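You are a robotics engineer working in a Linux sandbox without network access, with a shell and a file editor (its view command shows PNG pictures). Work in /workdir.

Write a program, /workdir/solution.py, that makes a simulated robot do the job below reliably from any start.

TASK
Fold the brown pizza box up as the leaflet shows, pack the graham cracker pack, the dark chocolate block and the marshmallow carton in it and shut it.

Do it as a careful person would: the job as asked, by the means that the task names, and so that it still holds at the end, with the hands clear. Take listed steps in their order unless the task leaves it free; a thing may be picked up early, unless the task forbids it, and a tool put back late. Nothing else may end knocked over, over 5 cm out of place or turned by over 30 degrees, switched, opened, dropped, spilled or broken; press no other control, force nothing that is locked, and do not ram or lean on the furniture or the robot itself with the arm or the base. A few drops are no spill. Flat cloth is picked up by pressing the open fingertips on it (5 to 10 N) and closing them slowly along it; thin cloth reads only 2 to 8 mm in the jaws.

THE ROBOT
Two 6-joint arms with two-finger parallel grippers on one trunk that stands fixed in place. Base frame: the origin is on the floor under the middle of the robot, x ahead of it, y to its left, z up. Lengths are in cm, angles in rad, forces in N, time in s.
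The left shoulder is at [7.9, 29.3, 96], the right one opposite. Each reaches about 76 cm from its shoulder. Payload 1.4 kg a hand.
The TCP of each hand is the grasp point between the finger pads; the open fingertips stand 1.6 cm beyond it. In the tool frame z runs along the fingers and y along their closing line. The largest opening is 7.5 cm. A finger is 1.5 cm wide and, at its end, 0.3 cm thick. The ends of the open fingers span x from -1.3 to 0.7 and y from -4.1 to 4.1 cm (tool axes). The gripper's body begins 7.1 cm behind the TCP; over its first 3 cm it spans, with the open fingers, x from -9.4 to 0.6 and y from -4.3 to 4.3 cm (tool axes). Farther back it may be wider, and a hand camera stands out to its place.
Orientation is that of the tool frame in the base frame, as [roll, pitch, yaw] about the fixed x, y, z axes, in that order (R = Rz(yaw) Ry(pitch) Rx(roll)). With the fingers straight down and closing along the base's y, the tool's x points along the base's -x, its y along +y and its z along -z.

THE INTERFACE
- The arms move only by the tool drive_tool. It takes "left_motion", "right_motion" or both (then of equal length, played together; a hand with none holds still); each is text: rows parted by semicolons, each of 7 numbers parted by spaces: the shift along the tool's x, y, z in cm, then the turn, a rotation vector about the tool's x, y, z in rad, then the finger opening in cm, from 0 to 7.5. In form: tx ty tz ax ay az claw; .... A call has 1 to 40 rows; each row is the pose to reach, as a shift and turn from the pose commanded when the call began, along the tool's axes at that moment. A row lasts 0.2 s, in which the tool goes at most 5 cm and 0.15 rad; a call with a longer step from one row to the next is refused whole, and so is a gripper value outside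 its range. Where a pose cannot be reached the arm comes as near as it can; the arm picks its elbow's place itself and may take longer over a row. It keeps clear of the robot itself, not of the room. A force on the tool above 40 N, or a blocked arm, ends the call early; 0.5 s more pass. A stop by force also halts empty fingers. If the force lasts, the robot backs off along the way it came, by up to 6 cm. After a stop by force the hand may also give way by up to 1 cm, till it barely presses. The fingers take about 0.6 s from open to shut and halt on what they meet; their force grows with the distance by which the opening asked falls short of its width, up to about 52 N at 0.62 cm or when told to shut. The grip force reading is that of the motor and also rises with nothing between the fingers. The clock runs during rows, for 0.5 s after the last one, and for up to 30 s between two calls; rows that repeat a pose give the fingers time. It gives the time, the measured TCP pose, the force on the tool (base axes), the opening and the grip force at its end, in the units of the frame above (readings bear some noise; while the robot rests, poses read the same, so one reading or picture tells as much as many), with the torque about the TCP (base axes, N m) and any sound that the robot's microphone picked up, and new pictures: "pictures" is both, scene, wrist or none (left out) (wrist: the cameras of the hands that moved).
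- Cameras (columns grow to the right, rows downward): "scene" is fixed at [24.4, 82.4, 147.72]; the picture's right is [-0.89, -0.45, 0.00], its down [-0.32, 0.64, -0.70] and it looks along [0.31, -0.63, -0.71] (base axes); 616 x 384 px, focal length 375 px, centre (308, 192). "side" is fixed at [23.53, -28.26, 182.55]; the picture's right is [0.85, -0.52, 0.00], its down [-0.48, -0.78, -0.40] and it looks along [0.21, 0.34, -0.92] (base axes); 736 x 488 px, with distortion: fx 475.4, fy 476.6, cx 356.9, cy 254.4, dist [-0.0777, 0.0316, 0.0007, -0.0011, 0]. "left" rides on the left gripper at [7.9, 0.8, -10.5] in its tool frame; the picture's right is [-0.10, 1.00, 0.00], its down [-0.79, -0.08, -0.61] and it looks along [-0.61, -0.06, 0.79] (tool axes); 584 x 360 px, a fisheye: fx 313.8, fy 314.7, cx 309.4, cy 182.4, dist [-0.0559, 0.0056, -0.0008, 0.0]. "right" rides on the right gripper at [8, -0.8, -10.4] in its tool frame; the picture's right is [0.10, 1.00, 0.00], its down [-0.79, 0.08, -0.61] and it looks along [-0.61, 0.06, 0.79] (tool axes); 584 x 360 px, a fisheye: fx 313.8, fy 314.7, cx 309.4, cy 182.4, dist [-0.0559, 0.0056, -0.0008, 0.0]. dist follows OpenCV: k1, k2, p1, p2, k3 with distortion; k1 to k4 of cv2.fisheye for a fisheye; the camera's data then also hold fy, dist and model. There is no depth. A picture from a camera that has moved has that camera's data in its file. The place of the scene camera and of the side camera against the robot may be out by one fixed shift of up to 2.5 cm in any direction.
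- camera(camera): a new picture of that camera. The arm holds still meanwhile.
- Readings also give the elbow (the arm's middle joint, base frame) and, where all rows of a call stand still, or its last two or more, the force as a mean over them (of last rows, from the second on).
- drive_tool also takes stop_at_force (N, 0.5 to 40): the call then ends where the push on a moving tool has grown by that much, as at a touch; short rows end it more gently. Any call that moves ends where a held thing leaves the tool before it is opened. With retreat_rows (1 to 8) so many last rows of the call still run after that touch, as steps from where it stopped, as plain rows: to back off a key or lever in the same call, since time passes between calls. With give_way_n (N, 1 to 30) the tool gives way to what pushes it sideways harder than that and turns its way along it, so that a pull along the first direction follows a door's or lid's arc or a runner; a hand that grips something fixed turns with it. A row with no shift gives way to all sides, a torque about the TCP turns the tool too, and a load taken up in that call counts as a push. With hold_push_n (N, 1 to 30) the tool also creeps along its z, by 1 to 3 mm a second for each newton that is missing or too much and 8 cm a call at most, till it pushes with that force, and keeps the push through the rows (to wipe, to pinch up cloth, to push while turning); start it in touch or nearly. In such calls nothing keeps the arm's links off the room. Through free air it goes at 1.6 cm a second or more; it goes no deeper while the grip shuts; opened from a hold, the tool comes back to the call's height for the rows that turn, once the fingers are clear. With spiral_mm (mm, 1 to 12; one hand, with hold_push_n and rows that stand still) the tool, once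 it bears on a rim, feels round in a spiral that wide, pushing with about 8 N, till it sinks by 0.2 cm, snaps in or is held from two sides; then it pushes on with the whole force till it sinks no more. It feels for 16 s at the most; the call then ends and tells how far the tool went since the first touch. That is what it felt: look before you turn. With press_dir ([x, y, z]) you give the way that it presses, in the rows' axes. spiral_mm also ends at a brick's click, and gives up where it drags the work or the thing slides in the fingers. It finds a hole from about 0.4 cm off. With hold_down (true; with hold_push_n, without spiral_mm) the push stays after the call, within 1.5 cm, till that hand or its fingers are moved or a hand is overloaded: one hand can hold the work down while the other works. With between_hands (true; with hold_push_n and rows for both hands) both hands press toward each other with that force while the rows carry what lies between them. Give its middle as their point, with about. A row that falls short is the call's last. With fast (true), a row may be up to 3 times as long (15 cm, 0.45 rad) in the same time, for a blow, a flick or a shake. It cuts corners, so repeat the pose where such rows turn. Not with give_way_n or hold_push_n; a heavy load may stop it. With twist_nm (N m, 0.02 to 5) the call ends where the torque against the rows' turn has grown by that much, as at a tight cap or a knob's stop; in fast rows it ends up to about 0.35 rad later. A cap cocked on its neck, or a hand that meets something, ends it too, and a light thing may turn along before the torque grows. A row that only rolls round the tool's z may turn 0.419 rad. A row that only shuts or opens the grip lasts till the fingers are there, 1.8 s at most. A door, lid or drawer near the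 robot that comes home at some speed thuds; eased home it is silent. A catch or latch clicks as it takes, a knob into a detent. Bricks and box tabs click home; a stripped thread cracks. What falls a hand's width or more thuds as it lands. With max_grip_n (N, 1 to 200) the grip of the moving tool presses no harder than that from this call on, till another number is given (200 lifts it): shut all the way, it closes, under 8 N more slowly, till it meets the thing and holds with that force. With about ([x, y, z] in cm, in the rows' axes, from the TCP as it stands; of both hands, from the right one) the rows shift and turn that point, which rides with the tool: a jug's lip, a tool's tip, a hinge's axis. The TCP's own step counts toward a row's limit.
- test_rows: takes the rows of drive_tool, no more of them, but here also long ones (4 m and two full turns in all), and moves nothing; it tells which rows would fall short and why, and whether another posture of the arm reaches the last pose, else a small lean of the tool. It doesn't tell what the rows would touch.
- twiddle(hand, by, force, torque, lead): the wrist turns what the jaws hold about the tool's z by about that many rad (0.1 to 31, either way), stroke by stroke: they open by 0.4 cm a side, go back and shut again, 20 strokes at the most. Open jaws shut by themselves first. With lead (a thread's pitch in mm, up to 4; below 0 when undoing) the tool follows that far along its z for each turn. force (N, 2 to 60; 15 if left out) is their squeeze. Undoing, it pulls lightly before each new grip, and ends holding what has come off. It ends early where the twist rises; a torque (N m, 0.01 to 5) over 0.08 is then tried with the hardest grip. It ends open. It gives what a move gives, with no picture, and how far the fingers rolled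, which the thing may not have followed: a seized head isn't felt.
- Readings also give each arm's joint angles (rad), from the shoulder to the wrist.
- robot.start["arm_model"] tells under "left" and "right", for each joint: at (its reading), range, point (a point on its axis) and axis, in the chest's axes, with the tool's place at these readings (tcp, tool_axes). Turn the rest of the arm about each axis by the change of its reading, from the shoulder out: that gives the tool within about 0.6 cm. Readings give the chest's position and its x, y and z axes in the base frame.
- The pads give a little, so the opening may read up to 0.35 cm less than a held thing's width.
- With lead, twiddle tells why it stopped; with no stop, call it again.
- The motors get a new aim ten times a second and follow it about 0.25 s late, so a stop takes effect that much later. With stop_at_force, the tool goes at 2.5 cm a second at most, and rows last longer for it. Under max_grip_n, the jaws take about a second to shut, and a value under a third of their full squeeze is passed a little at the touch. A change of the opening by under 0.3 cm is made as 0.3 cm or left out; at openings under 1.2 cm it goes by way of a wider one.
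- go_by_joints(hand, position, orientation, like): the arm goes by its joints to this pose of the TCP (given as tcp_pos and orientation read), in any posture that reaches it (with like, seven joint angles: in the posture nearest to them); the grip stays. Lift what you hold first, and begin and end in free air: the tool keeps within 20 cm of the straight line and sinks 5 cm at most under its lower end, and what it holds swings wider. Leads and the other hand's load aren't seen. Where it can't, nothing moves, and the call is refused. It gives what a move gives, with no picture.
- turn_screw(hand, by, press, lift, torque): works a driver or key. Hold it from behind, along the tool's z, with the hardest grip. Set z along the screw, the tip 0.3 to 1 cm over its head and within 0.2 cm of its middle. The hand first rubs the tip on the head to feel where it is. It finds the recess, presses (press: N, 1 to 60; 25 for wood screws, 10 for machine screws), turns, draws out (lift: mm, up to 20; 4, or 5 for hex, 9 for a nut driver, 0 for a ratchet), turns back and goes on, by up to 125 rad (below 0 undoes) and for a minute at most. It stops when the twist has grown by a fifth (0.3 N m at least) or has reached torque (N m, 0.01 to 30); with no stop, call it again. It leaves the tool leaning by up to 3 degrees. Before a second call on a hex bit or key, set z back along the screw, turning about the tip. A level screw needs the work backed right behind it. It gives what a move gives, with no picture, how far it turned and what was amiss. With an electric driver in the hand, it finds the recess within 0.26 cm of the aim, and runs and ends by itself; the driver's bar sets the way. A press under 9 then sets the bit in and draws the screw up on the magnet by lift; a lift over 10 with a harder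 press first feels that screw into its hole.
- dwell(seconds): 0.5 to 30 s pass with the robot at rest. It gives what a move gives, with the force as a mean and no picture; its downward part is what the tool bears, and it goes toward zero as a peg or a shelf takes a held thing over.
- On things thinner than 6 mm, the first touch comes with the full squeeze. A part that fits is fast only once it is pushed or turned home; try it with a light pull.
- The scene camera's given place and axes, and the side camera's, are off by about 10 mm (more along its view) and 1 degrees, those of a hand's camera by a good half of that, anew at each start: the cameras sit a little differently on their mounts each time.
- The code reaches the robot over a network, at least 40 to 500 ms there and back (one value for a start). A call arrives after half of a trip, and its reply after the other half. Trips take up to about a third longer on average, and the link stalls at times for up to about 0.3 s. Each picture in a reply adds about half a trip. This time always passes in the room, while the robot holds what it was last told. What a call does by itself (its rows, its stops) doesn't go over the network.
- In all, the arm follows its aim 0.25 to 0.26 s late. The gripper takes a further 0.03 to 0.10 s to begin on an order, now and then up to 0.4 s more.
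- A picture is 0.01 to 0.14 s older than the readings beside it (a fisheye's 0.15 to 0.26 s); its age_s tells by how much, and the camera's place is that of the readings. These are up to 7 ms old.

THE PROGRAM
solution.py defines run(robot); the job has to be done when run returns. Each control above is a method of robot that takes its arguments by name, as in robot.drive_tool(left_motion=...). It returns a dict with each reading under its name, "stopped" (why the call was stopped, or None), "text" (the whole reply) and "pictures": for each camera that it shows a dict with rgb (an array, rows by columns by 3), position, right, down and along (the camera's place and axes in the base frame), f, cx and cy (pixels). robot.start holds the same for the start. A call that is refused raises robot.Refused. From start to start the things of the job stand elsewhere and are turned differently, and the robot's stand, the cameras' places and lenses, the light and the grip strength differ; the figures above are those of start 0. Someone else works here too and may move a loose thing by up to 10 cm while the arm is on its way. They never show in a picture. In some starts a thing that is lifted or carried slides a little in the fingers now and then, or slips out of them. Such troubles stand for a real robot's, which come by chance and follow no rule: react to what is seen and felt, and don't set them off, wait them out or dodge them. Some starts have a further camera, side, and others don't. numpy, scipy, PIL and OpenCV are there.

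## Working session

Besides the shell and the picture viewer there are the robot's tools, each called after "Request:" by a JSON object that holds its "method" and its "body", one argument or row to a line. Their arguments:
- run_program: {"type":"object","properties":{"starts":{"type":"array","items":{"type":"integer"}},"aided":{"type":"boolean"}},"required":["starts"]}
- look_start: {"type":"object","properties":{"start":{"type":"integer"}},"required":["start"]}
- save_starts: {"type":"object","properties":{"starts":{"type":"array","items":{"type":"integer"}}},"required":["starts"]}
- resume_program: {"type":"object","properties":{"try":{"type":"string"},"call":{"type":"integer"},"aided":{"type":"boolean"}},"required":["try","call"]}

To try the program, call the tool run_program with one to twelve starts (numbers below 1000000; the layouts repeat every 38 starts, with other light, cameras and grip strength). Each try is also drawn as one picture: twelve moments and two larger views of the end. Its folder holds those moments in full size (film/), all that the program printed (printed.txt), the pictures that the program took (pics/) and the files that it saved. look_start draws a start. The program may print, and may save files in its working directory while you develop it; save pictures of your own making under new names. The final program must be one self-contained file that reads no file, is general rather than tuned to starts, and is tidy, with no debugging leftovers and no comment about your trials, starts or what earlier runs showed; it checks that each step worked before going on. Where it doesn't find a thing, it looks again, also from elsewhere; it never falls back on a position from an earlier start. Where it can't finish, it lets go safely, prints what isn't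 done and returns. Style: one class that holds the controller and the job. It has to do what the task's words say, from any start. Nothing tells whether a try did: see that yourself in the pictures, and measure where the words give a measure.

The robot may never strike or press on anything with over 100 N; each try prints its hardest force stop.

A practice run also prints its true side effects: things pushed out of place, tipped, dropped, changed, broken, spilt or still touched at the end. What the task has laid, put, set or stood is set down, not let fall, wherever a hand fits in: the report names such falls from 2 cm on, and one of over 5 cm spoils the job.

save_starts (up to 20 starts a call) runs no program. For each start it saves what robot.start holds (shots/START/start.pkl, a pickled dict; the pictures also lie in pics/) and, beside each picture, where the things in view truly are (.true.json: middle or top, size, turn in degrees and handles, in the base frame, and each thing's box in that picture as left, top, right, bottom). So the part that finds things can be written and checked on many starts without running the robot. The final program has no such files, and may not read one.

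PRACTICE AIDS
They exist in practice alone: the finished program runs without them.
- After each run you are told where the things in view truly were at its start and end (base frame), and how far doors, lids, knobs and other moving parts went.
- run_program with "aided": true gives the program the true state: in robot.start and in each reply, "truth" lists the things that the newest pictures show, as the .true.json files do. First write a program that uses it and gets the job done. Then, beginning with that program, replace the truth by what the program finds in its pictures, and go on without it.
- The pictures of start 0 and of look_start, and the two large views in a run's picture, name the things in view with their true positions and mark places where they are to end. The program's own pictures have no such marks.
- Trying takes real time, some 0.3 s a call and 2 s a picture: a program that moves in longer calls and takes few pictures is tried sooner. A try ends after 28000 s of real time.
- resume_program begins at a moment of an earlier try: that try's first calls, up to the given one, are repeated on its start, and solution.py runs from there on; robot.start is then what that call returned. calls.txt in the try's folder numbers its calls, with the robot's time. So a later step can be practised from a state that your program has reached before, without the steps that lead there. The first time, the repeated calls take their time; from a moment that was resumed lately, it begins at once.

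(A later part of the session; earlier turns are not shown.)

View /workdir/view/b.png

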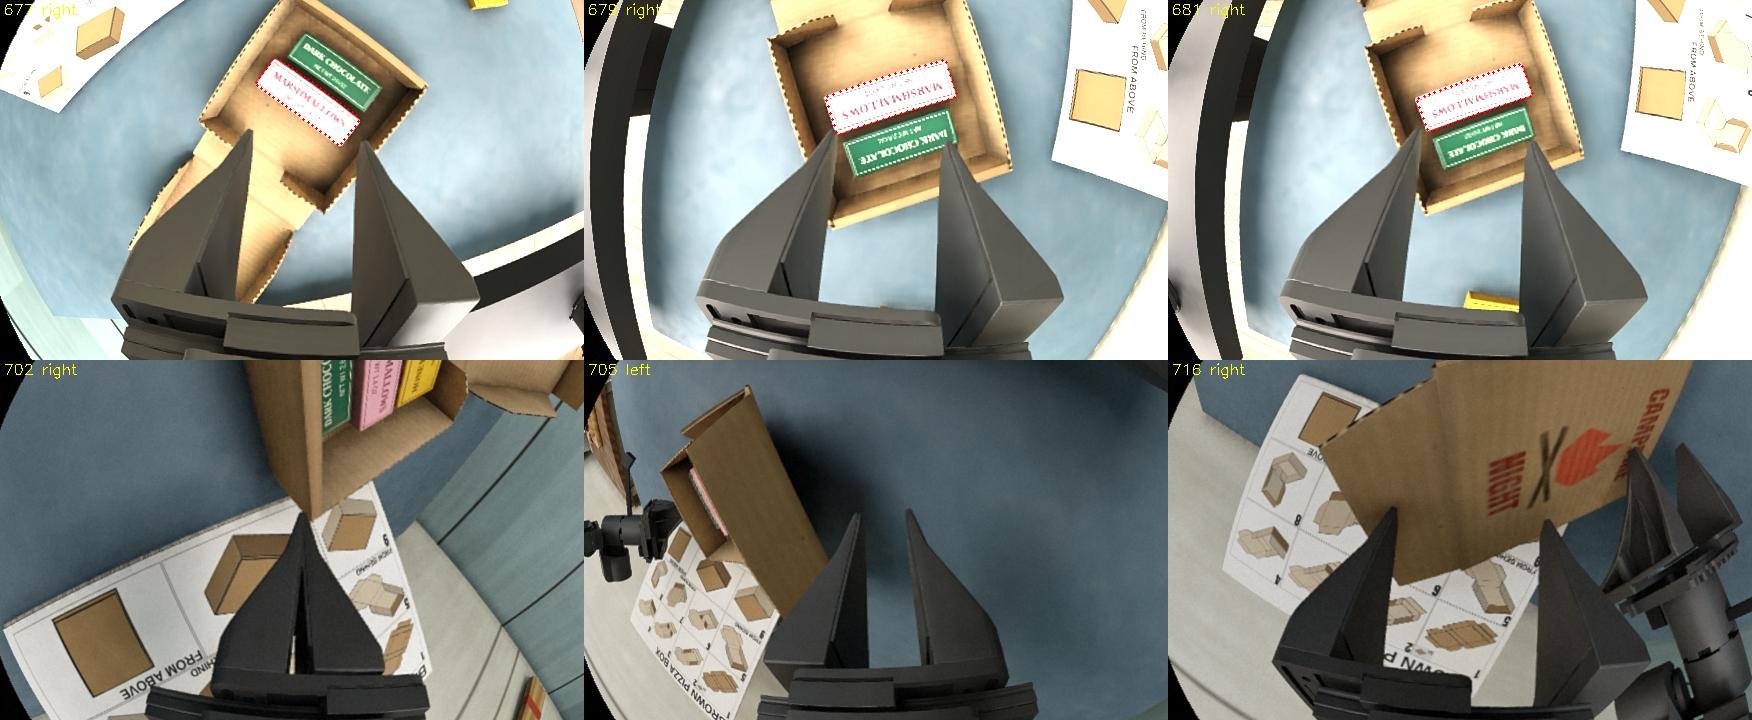

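```bash
cd /workdir; wc -l src/*; cat src/j_shut* src/k_job*
```

```text
   317 src/a_head.py
   106 src/b_view.py
   366 src/c_rig.py
   366 src/d_see.py
   205 src/e_fold.py
    46 src/f_ears.py
   113 src/g_front.py
   107 src/h_lid.py
   132 src/i_pack.py
    84 src/j_shut.py
   219 src/k_job.py
  2061 total

    def lid_stages(self):
        """States of the closing lid, with how far from its hinge it is pushed, and the opening of the pushing hand."""
        first = np.array([self.folds[name] for name in LID[:2]])
        stages = np.array([(48, 13, 15, 2), (72, 17, 13.5, 3), (89, 22, 11.5, 4), (89.5, 38, 9, 6), (89.8, 50, 6.8, 6.5), (90, 59, 5.1, 6.5)], float)
        stages = np.r_[[(*first, np.interp(first.sum(), [60, 150], [15, 8]), 2)], stages[(stages[:, :2].sum(1) > first.sum() + 12) | (stages[:, 0] == 90)]]
        return self.posed(LID[:2], stages), stages[:, 2], stages[:, 3]

    @staticmethod
    def on_face(name, folds, place, reach):
        """A point on the outer face of a panel of the lid, so far from its crease, and the way into that face."""
        Rp, tp = panel_frames(folds)[name]
        return tp + Rp @ (place, PANELS[name][2] + reach, -CARD / 2), Rp[:, 2]

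    def tuck_stages(self):
        """States of the lid as its flap is tucked in: where the inner and the outer finger lie, the hand's roll and the push."""
        # the lid's crease and the flap's, how far from the edge the inner and the outer finger lie, the push on the lid and on the flap
        rest = min(self.folds['lid flap'], 72)
        stages = np.array([(48, rest - 25, 3, 4.2, 0, 0), (60, rest - 15, 3, 3.8, .7, 0), (66, 85, 3.5, 3.4, 1, 2),
                           (68, 110, 4, 3.4, 1, 3), (73, 107, 4, 3.4, 1, 3), (77, 102, 4, 3.2, 1, 2.5)])
        states = self.posed(LID, np.c_[np.full(len(stages), 90), stages[:, :2]])
        tops, downs = map(np.array, zip(*(self.on_face('lid', folds, 0, width_of('lid') - inner) for folds, inner in zip(states, stages[:, 2]))))
        faces, backs = map(np.array, zip(*(self.on_face('lid flap', folds, 0, outer) for folds, outer in zip(states, stages[:, 3]))))
        return states, tops, faces, np.degrees(np.arctan2(*(tops - faces).T[:0:-1])), stages[:, 4:5] * downs + stages[:, 5:] * backs

    def plan_shut(self, name):
        """Chooses the hands and postures for shutting the lid; gives the cost and the choice."""
        states, reaches, gaps = self.lid_stages()
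        skew, pitch, finger = grid((-15, 0, 15), range(-30, 41, 10), (1, -1))
        R = np.stack([straddling(Y, skew, roll, pitch, finger) for roll in np.interp(reaches, [5, 14], [41, 28])], 1)
        tips = np.array([self.on_face(name, folds, 0, reach)[0] for folds, reach in zip(states, reaches)]) + Y
        order = np.r_[0, :len(states)]
        path = np.tile(tips[order], (len(R), 1, 1))
        path[:, 0] += 1.5 * Y - 6 * R[:, 0, :, 2]
        tucked, tops, _, rolls, _ = self.tuck_stages()
        ways = skews, pitches, fingers = grid((-10, 0, 10), range(-20, 31, 5), (1, -1))
        axes = np.stack([straddling(-Y, skews, roll, pitches, fingers) for roll in (12, *rolls, 40)], 1)
        spots, widths = np.r_[[(0, -4, 5.8)], tops, [(0, -9.7, 3.5)]], np.r_[7.5, [5.5] * len(tops), 0]
        options = []
        for hand in HANDS:
            behind = self.postures(hand, path, R[:, order], gaps[order], (pitch / 25) ** 2 + (skew / 15) ** 2, states[:1] + states, LID,
                                   at=pad(gaps[order], -finger[:, None]), stepwise=True)
            ahead = self.postures(OTHER[hand], spots, axes, widths, (pitches / 15) ** 2 + (skews / 8) ** 2, [{**tucked[0], name: 90}, *tucked, tucked[0]],
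                                  PANELS, at=pad(widths, -fingers[:, None]), stepwise=True)
            total, i, j = self.best_pair(behind, ahead)
            if i is not None:
                options.append((total, hand, R[i], finger[i], [way[j] for way in ways]))
        return self.cheapest(options)

    def shut_lid(self, name, hand, R, finger, ahead):
        """One hand pushes the lid over and then backs the box; the other stops it from sliding and tucks the flap in."""
        states, reaches, gaps = self.lid_stages()
        spots, ways = zip(*(self.on_face('lid', folds, 0, reach) for folds, reach in zip(states, reaches)))
        tips = np.array([just_touching('lid', folds, spot, A, gap, -way, -finger) for folds, spot, A, way, gap in zip(states, spots, R, ways, gaps)])
        forces = np.array([way * max(0, .3 * (folds['lid'] - 10)) / reach for folds, way, reach in zip(states, ways, reaches)])
        at, other, stop, axes = pad(gaps, -finger), OTHER[hand], np.array([0, -9.7, 3.5]), straddling(-Y, ahead[0], 40, *ahead[1:])
        self.hover(other, stop - 2 * Y + 5 * Z, axes, 0)
        self.move(other, [stop - 2 * Y, stop], axes, 0, speed=1.5)
        self.busy.add(other)
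        self.hover(hand, tips[0] + 2.5 * Y - 6 * R[0, :, 2], R[0], gaps[0], at[0])
        self.move(hand, tips[0] + 2.5 * Y, R[0], gaps[0], at=at[0])
        for k in range(len(states)):
            self.move(hand, [tips[k]] * 2, R[k], gaps[k], forces[k], at[k], 1.2)
        for crease in LID[:2]:
            self.assume(crease, states[-1][crease], 5)
        self.busy = {hand}
        self.move(other, stop - 4 * Y + 2 * Z, axes, 0)
        self.tuck_flap(other, *ahead)

    def tuck_flap(self, hand, skew, pitch, finger):
        """Straddles the lid's front edge, folds the flap in with the outer finger and leads it down into the box."""
        for top, face, roll, force in zip(*self.tuck_stages()[1:]):
            gap, R = min(7.5, length(top - face)), straddling(-Y, skew, roll, pitch, finger)
            if not force.any():
                self.hover(hand, top - 3 * R[:, 2], R, gap, pad(gap, -finger))
            self.move(hand, [face] * 2, R, gap, force, pad(gap, finger), .8)
        R, gaps = straddling(-Y, skew, 12, pitch, finger), np.array([gap, gap, 7.5, 7.5])
        self.move(hand, [top] * 4, R, gaps, -2 * Z, pad(gaps, -finger), 1)
        top[2] = 5.8
        self.move(hand, [top] * 2, R, 7.5, -8 * Z, pad(7.5, -finger), 1)
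        self.call('dwell', seconds=30)
        self.withdraw(OTHER[hand], 14)
        self.move(hand, [top + .5 * Z, top + 2 * Z], R, 7.5, at=pad(7.5, -finger), speed=.5)
        self.withdraw(hand, 14)

    # ------------------------------------------------------------ making room

    def course(self, thing, goal, shares):
        """Rotations and shifts, in the box's frame, that take a thing these shares of its way to a goal."""
        start, (origin, Rb) = self.value(thing), self.box_frame()
        middle, way = (np.r_[start[:2], self.table] - origin) @ Rb, np.r_[(goal - start)[:2], 0] @ Rb
        spins = turn(2, np.multiply(shares, goal[2] - start[2]))
        return spins, middle - spins @ middle + np.outer(shares, way)

    def way_is_clear(self, thing, goal, carried=False):
        """Tells if a thing can slide to a goal, or at least lie there, well on the table and without coming near anything else."""
        (R, t), (plate, local, _), (origin, Rb) = self.plates(thing), RIMS[thing], self.box_frame()
        spins, shifts = self.course(thing, goal, [1] if carried else np.linspace(0, 1, 8))
        weight, inside, room = (6 * Y, 4, 2) if thing == 'box' else (self.snack_pose(thing)[0], 8, 3)
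        points = np.r_[[weight], ((apply(R[plate], local) + t[plate])[::2] - origin) @ Rb]
        points = (points @ np.swapaxes(spins, 1, 2) + shifts[:, None]) @ Rb.T + origin
        blocks = {**self.things, **({} if thing == 'box' else self.panel_blocks(self.folds, 0))}
        gaps = (distance_to_block(points, block).min(1) for name, block in blocks.items() if name != thing and name not in self.packed)
        return outside(self.top, points[-1, 0]) < -inside and all(gap.min() > (room if carried else min(gap[0] - .1, 2)) for gap in gaps)

    def handles(self, thing):
        return [side for side in LIFT_HOLDS if thing == 'box' and self.folds[side] > 50]

    def plan_slide(self, thing, goal):
        """Chooses how to slide a thing: the box by a raised side if it has one, else, without turning, under pressing fingertips."""
        walls = self.handles(thing)
        if not (walls or goal[2] == self.value(thing)[2]) or not self.way_is_clear(thing, goal):
            return np.inf,
        if walls:
            wall, place, pitch, finger = grid(range(len(walls)), (0, -4, 4), range(-40, 41, 10), (1, -1))
            out = np.array([PANELS[side][1] for side in walls])[wall.astype(int)]
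            tips, gap = 8.75 * out + np.outer(place, Y) + 3 * Z, 3.5
            R, cost = straddling(out.T, 0, 2, pitch, finger), (pitch / 45) ** 2 + (place / 8) ** 2
        else:
            skew, pitch = grid(range(0, 360, 10), range(-20, 61, 5))
            spot, gap = CARD * Z if thing == 'box' else self.snack_pose(thing)[0] + PLATES[thing][1] * Z, 1.5
            tips, R, cost = np.tile(spot, (len(skew), 1)), straddling(Y, skew, 0, pitch, 1), (pitch / 40) ** 2
        (spin,), (shift,) = self.course(thing, goal, [1])
        ends = tips @ spin.T + shift if walls else tips + SLIP * shift
        path = np.stack([tips + 7 * Z, tips, ends, ends + 7 * Z], 1)
        states = [self.folds] * 2 + [dict.fromkeys(PANELS, 0.) if thing == 'box' else self.folds] * 2
        options = []
        for hand in HANDS:
            numbers, costs, _ = self.postures(hand, path, np.stack([R, R, spin @ R, spin @ R], 1), gap, cost, states, [thing, *walls], -8 * Z, best=1, stepwise=True)
            options += [(cost, self.slide, goal, hand, tips[i], R[i], gap, walls and walls[int(wall[i])]) for i, cost in zip(numbers, costs)]
        return self.cheapest(options)

    def slide(self, thing, goal, hand, tip, R, gap, wall):
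        spins, shifts = self.course(thing, goal, np.linspace(0, 1, 7))
        if wall:
            angle = self.folds[wall]
            self.take_wall(hand, wall, tip, R, 0)
            self.move(hand, apply(spins, tip) + shifts + .1 * Z, spins @ R, 0, speed=1.5)
            self.assume(thing, goal, (1, 1, .05))
            self.assume(wall, angle, 3)
            return self.leave_wall(hand, tip, R)
        tip, press = tip + lowest(R, gap) * Z, 12 if thing == 'box' else 6
        tips = tip + SLIP * shifts
        self.park(OTHER[hand])
        self.hover(hand, tip + 7 * Z, R, gap, thing=thing)
        self.touch(hand, tip, R, gap)
        self.move(hand, tip, R, gap, -press * Z, speed=1)
        self.move(hand, tips, R, gap, press * (.4 * unit(tips[-1] - tips[0]) - Z), speed=1.2)
        self.move(hand, [tips[-1], tips[-1] + 7 * Z], R, gap, speed=1.5)
        self.assume(thing, goal, (1, 1, .05))

    def plan_transfer(self, name, goal):
        """Chooses how to carry a snack to a free place; gives the cost, the action and its choice."""
        if not self.way_is_clear(name, goal, True):
            return np.inf,
        (middle, axes), ((spin,), (shift,)) = self.snack_pose(name), self.course(name, goal, [1])
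        cost, *choice = self.plan_carry(name, spin @ axes, (spin @ middle + shift) * [1, 1, 0] + np.outer([3, 0], Z))
        return cost, self.carry, *choice

    def better_place(self, thing, planner, ideal, cost):
        """How to get a thing to a place at which a plan is easier, near the ideal one and the present one; or None."""
        start, scale = self.value(thing), np.array([4, 8, .25] if thing == 'box' else [6, 6, 1])
        yaws = np.arange(-.6, .91, .15) if self.handles(thing) else [start[2]] + [0] * (thing in SNACKS)
        goals = np.transpose(grid(np.arange(30, 55 if thing == 'box' else 63, 2), np.arange(-43, 29, 3), yaws))
        goals = goals[np.argsort(length((goals - ideal) / scale) + .4 * length((goals - start) / scale) + self.chance.random(len(goals)) / 2)]
        best, tried = (min(cost - 3, HOPELESS), None), 0
        for plan_shift, goal in product([self.plan_transfer] * (thing in SNACKS) + [self.plan_slide], goals):
            effort, *shift = plan_shift(thing, goal)
            if effort < COLLIDING:
                self.state[SLOTS[thing]] = goal
                best = self.cheapest([best, (planner()[0], shift)])
                self.state[SLOTS[thing]] = start
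                tried += 1
            if best[1] and best[0] < EASY - 2 + tried / 3 or tried > (12 if best[0] < COLLIDING - 2 and thing == 'box' else 150):
                break
        return best[1]

    def arrange(self, thing, planner, ideal):
        """Gives a planner's choice, after shifting the thing to a better place if need be."""
        cost, *choice = planner()
        for shifts in range(5):
            shift = cost > EASY + 3 * shifts and self.better_place(thing, planner, ideal, cost)
            if not shift:
                break
            self.attempt(shift[0], thing, *shift[1:])
            self.tried.clear()
            if thing == 'box':
                self.observe([{side: self.folds[side] for side in self.handles(thing)}])
            else:
                self.seek(thing, self.overview())
            cost, *choice = planner()
        if cost >= HOPELESS:
            raise RuntimeError(f'the hands cannot get at the {thing}')
        return choice

    # ------------------------------------------------------------ the job

    def attempt(self, action, *arguments):
        try:
            action(*arguments)
        except RuntimeError as trouble:
            print(f'Starting this step afresh, as {trouble}.')
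            self.release()

    def fold(self, *steps):
        """Takes steps till the last one is seen to have worked, each time the first whose crease is not bent enough.

        A step is: its crease, the least angle, the angles that it usually leaves, its planner and action, and a good place for the box.
        """
        tries = np.zeros(len(steps))
        while True:
            wanting = [self.folds[name] < least * (1 - .025 * count) for (name, least, *_), count in zip(steps, tries)]
            if not wanting[-1]:
                return
            number = max((k + 1 for k in range(len(steps)) if not wanting[k]), default=0)
            name, _, hoped, planner, action, ideal = steps[number]
            tries[number] += 1
            if tries[number] == 1:
                self.tried.clear()
            if tries[number] > 7:
                raise RuntimeError(f'the {name} does not stay folded')
            choice = self.arrange('box', lambda: planner(name), ideal)
            before = {crease: self.folds[crease] for crease in hoped}
            self.attempt(action, name, *choice)
            self.observe([hoped, before, {crease: (hoped[crease] + before[crease]) / 2 for crease in hoped}])

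    def lock(self, *steps):
        """Folds the front wall by these steps, and presses it down till its tabs are heard to click."""
        for _ in range(4):
            self.fold(*steps)
            if not self.locked:
                self.attempt(self.seat_tabs, 'wall top', *self.arrange('box', lambda: self.plan_seat('wall top'), STATION))
                self.observe([{name: self.folds[name] for name in FRONT}, steps[-2][2]])
            if self.locked:
                return
        print('The tabs of the inner wall were not heard to click.')

    def plan_stow(self, name):
        """The cost of a snack's place: for packing it from there, and for lying where the box is to be folded."""
        place, (middle, R, half) = self.box, self.things[name]
        self.state[SLOTS['box']] = PACKING_STATION
        cost = self.plan_pack(name)[0]
        self.state[SLOTS['box']] = place
        return min(cost, HOPELESS) + 12 * (middle[1] + np.abs(R[1]) @ half > STATION[1] - 23),

    def stow(self):
        for name in 2 * sorted(SNACKS, key=lambda name: self.value(name)[1]):
            with suppress(RuntimeError):
                self.arrange(name, lambda: self.plan_stow(name), STORE)

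    def chores(self):
        """What the job consists of, in the order of the leaflet."""

        def start(name):
            return name, 7, {name: 15}, self.plan_start, self.start_flap, STATION

        def lift(side):
            return start(side), (side, 58, {side: 74}, self.plan_raise, self.raise_flap, STATION)

        def crease(side):
            ears = {name: -14 for name in PANELS if PANELS[name][0] == side}
            return *lift(side), (side, 87.5, {side: 88, **ears}, self.plan_crease, self.crease, STATION)

        def ear(name):
            return f'folding the {name}', self.fold, (name, 70, {name: 88, PANELS[name][0]: 88}, self.plan_ear, self.fold_ear, STATION)

        def twist(name, least, angle, ideal):
            return f'folding the {name}', self.fold, (name, least, {**dict(zip(LID, (32, 4, -6))), name: angle}, self.plan_twist, self.twist, ideal)

        return [('finding the things', self.survey),
                ('making room', self.stow),
                *((f'raising the {side}', self.fold, *lift(side)) for side in LIFT_HOLDS),
                *((f'creasing the {side}', self.fold, *crease(side)) for side in LIFT_HOLDS),
                ('loosening the inner wall', self.fold, start('inner wall')),
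                ear('near front ear'), ear('far front ear'),
                ('locking the front wall', self.lock, start('inner wall'),
                 ('front wall', 30, dict(zip(FRONT, (46, 8, 16))), self.plan_front, self.roll_front, STATION),
                 ('inner wall', 80, dict(zip(FRONT, (90, 80, 98))), self.plan_lock, self.lock_front, STATION)),
                ear('near back ear'), ear('far back ear'),
                ('raising the back wall', self.fold, start('lid flap'), ('back wall', 22, dict(zip(LID, (37, 9, 2))), self.plan_lid, self.raise_lid, STATION)),
                twist('near wing', 83, 90, (44, 8, .1)), twist('far wing', 83, 90, (45, 7, .6)), twist('lid flap', 50, 66, (44, 8, .2)),
                ('setting the box to be packed', self.arrange, 'box', lambda: self.plan_shut('lid'), PACKING_STATION),
                *((f'packing the {name}', self.pack_snack, name) for name in SNACKS),
                ('checking what is packed', self.check_packing),
                ('shutting the lid', self.fold, ('lid', 86, dict(zip(LID, (89, 92, 87))), self.plan_shut, self.shut_lid, PACKING_STATION))]

    def work(self):
        chores = self.chores()
        try:
            for what, action, *arguments in chores:
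                if what not in self.finished:
                    action(*arguments)
                    self.finished.add(what)
        except RuntimeError as trouble:
            print(f'Giving up, as {trouble}. Not done: {", ".join(what for what, *_ in chores if what not in self.finished)}.')
            self.release()
        for hand in self.parked:
            with suppress(RuntimeError):
                self.park(hand)


def run(robot):
    BoxJob(robot).work()
```

```bash
cd /workdir; cat src/i_pack*
```

```text
    # ------------------------------------------------------------ packing

    def snack_pose(self, name):
        """A snack's middle and axes in the box's frame."""
        (middle, R, _), (origin, Rb) = self.things[name], self.box_frame()
        return (middle - origin) @ Rb, Rb.T @ R

    def plan_carry(self, name, spin, way):
        """Chooses the hand and its axes on a snack, where it lies and on its way down; gives the cost and the choice."""
        half, (middle, axes) = SNACKS[name][0], self.snack_pose(name)
        pitch, roll, finger, flip = grid(range(-15, 51, 5), (0, 8, -8), (1, -1), (0, 1))
        taking, laying = axes @ straddling(Y, 0, roll, pitch, finger), spin @ turn(2, flip * np.pi) @ straddling(Y, 0, 0, pitch, finger)
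        spots = np.array([middle + 9 * Z, middle, way[0] + 5 * Z, way[-1] + half[2] * Z])
        gaps, cost = 2 * half[1] + np.array([2.6, 2.6, 0, 0]), ((pitch - 15) / 20) ** 2 + (roll / 5) ** 2
        options = []
        for hand in HANDS:
            numbers, costs, _ = self.postures(hand, spots, np.stack([taking, taking, laying, laying], 1), np.minimum(gaps, 7.5), cost,
                                              touching=[name, *self.packed, 'near back ear', 'far back ear'], best=1)
            options += [(cost, hand, axes.T @ taking[i], laying[i], way) for i, cost in zip(numbers, costs)]
        return self.cheapest(options)

    def plan_pack(self, name):
        passing, landing, resting = SNACKS[name][1]
        return self.plan_carry(name, np.eye(3), np.array([(0, passing, 3), (0, landing, 2.8), (0, landing, .5), (0, resting, .45), (0, resting, 0)]) + CARD * Z)

    def carry(self, name, hand, grip, laying, way):
        """Takes a snack by its long sides and lays it down, the middle of its underside going this way; or back, if that is blocked."""
        half = SNACKS[name][0]
        (middle, axes), wide = self.snack_pose(name), min(7.5, 2 * half[1] + 2.6)
        height = max(2 * half[2] - 1.5, .3 + lowest(axes @ grip, wide))
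        self.park(OTHER[hand])
        self.hover(hand, middle + 9 * Z, axes @ grip, wide, thing=name)
        middle, axes = self.snack_pose(name)
        tip, R, way = middle + (height - half[2]) * Z, axes @ grip, way + height * Z
        self.move(hand, [tip + 7 * Z, tip + 3 * Z, tip], R, wide, speed=1.5)
        self.move(hand, [tip] * 6, R, 0, max_grip_n=8)
        self.check_grip(hand, name)
        self.found.discard(name)
        self.packed.discard(name)
        self.move(hand, tip + 7 * Z, R, 0, speed=2)
        self.check_grip(hand, name)
        self.swing(hand, way[0] + 4 * Z, laying)
        self.check_grip(hand, name)
        if self.glance(hand, 'box'):
            self.move(hand, [*way, way[-1] - .1 * Z], laying, 0, speed=.7)
        if self.tip(hand)[0][2] > way[-1, 2] + 1.3:
            self.move(hand, np.r_[self.tip(hand)[0][:2], way[0, 2] + 4], laying, 0, speed=1.5)
            self.swing(hand, tip + 7 * Z, R)
            way, laying = [tip], R
            self.move(hand, tip, R, 0, speed=.7)
        gap = self.readings[hand + '_finger_gap'] + .8
        self.move(hand, [way[-1]] * 3, laying, gap, speed=.5)
        self.move(hand, way[-1] + np.outer([2.5, 9], Z), laying, gap, speed=1.5)

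    def check_grip(self, hand, name):
        if abs(self.readings[hand + '_finger_gap'] - 2 * SNACKS[name][0][1]) > .8:
            raise RuntimeError(f'the {name} is not in the fingers as it should be')

    def swing(self, hand, goal, R):
        """Takes what the hand holds straight across, turning it the way that the wrist allows."""
        tip = self.tip(hand)[0]
        start, end = self.joints(hand), self.joints_for(hand, np.array(goal, float), R)
        share = np.linspace(0, 1, 9)[1:, None]
        turned = self.box_frame()[1].T @ self.mounting(hand)[0] @ chain(hand, start + share * (end - start) + self.value(hand)[:6])[1]
        self.move(hand, tip + share * (goal - tip), turned, 0, speed=3)

    def locate(self, *names):
        """Looks down into the box for snacks; those that are not in there are found on the table."""
        x, y, yaw = grid(np.arange(-6, 6.1, .5), np.arange(-8, 8.1, .5), np.radians(np.arange(0, 180, 6)))
        for look in range(3):
            origin = self.box_frame()[0]
            hand = HANDS[int(origin[1] < 15)]
            postures = self.viewpoints(hand, origin, (30, 38), 2000)
            eyes = np.array([self.camera_pose({'name': hand, 'joints': q})[0] for q in postures])
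            pictures = self.view_from(hand, postures[np.argsort(length(eyes[:, :2] - origin[:2]))])
            self.assume('box', doubt=(.4, .4, .02))
            if not self.confirm('box', pictures):
                self.observe()
                if not look:
                    continue
            origin, Rb = self.box_frame()
            poses = np.c_[np.c_[x, y] @ Rb[:2, :2].T + origin[:2], yaw + self.box[2]]
            names = [name for name in names if not (pictures and self.find_packed(name, pictures[0], poses))]
            if not names:
                return
        for name in names:
            self.packed.discard(name)
            self.seek(name, self.overview())

    def find_packed(self, name, picture, poses):
        """Tells if a snack's colour fills its outline at one of these poses in the box, and if so, keeps that pose."""
        before = self.estimates()
        self.packed.add(name)
        self.search(name, [picture], poses, .5)
        self.fit(picture, name)
        if cv2.mean(picture[name].clip(0), self.shadow(picture, name)[0])[0] < .35:
            self.state, self.spread = before
            return False
        self.found.add(name)
        return True

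    def lies_well(self, name, tolerance):
        """Tells if a snack lies in the box, clear of the wings' way and within so much of its lane."""
        if name not in self.packed:
            return False
        (middle, axes), (half, lanes) = self.snack_pose(name), SNACKS[name]
        extent = np.abs(axes[:2]) @ half
        return abs(middle[0]) + extent[0] < 7.2 + .2 * tolerance and abs(middle[1] - lanes[2]) + extent[1] < half[1] + tolerance

    def pack_snack(self, name):
        self.tried.clear()
        for attempt in range(6):
            if self.lies_well(name, 2 + attempt):
                return
            if name in self.packed:
                cost, *choice = self.plan_pack(name)
                if cost > COLLIDING:
                    continue
            else:
                choice = self.arrange(name, lambda: self.plan_pack(name), STORE)
            self.attempt(self.carry, name, *choice)
            self.locate(*self.packed | {name})
        if name not in self.packed:
            raise RuntimeError(f'the {name} does not get into the box')

    def check_packing(self):
        for name in 2 * list(SNACKS):
            if name not in self.packed:
                self.pack_snack(name)
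        if len(self.packed) < len(SNACKS):
            raise RuntimeError('the snacks do not stay in the box')
```

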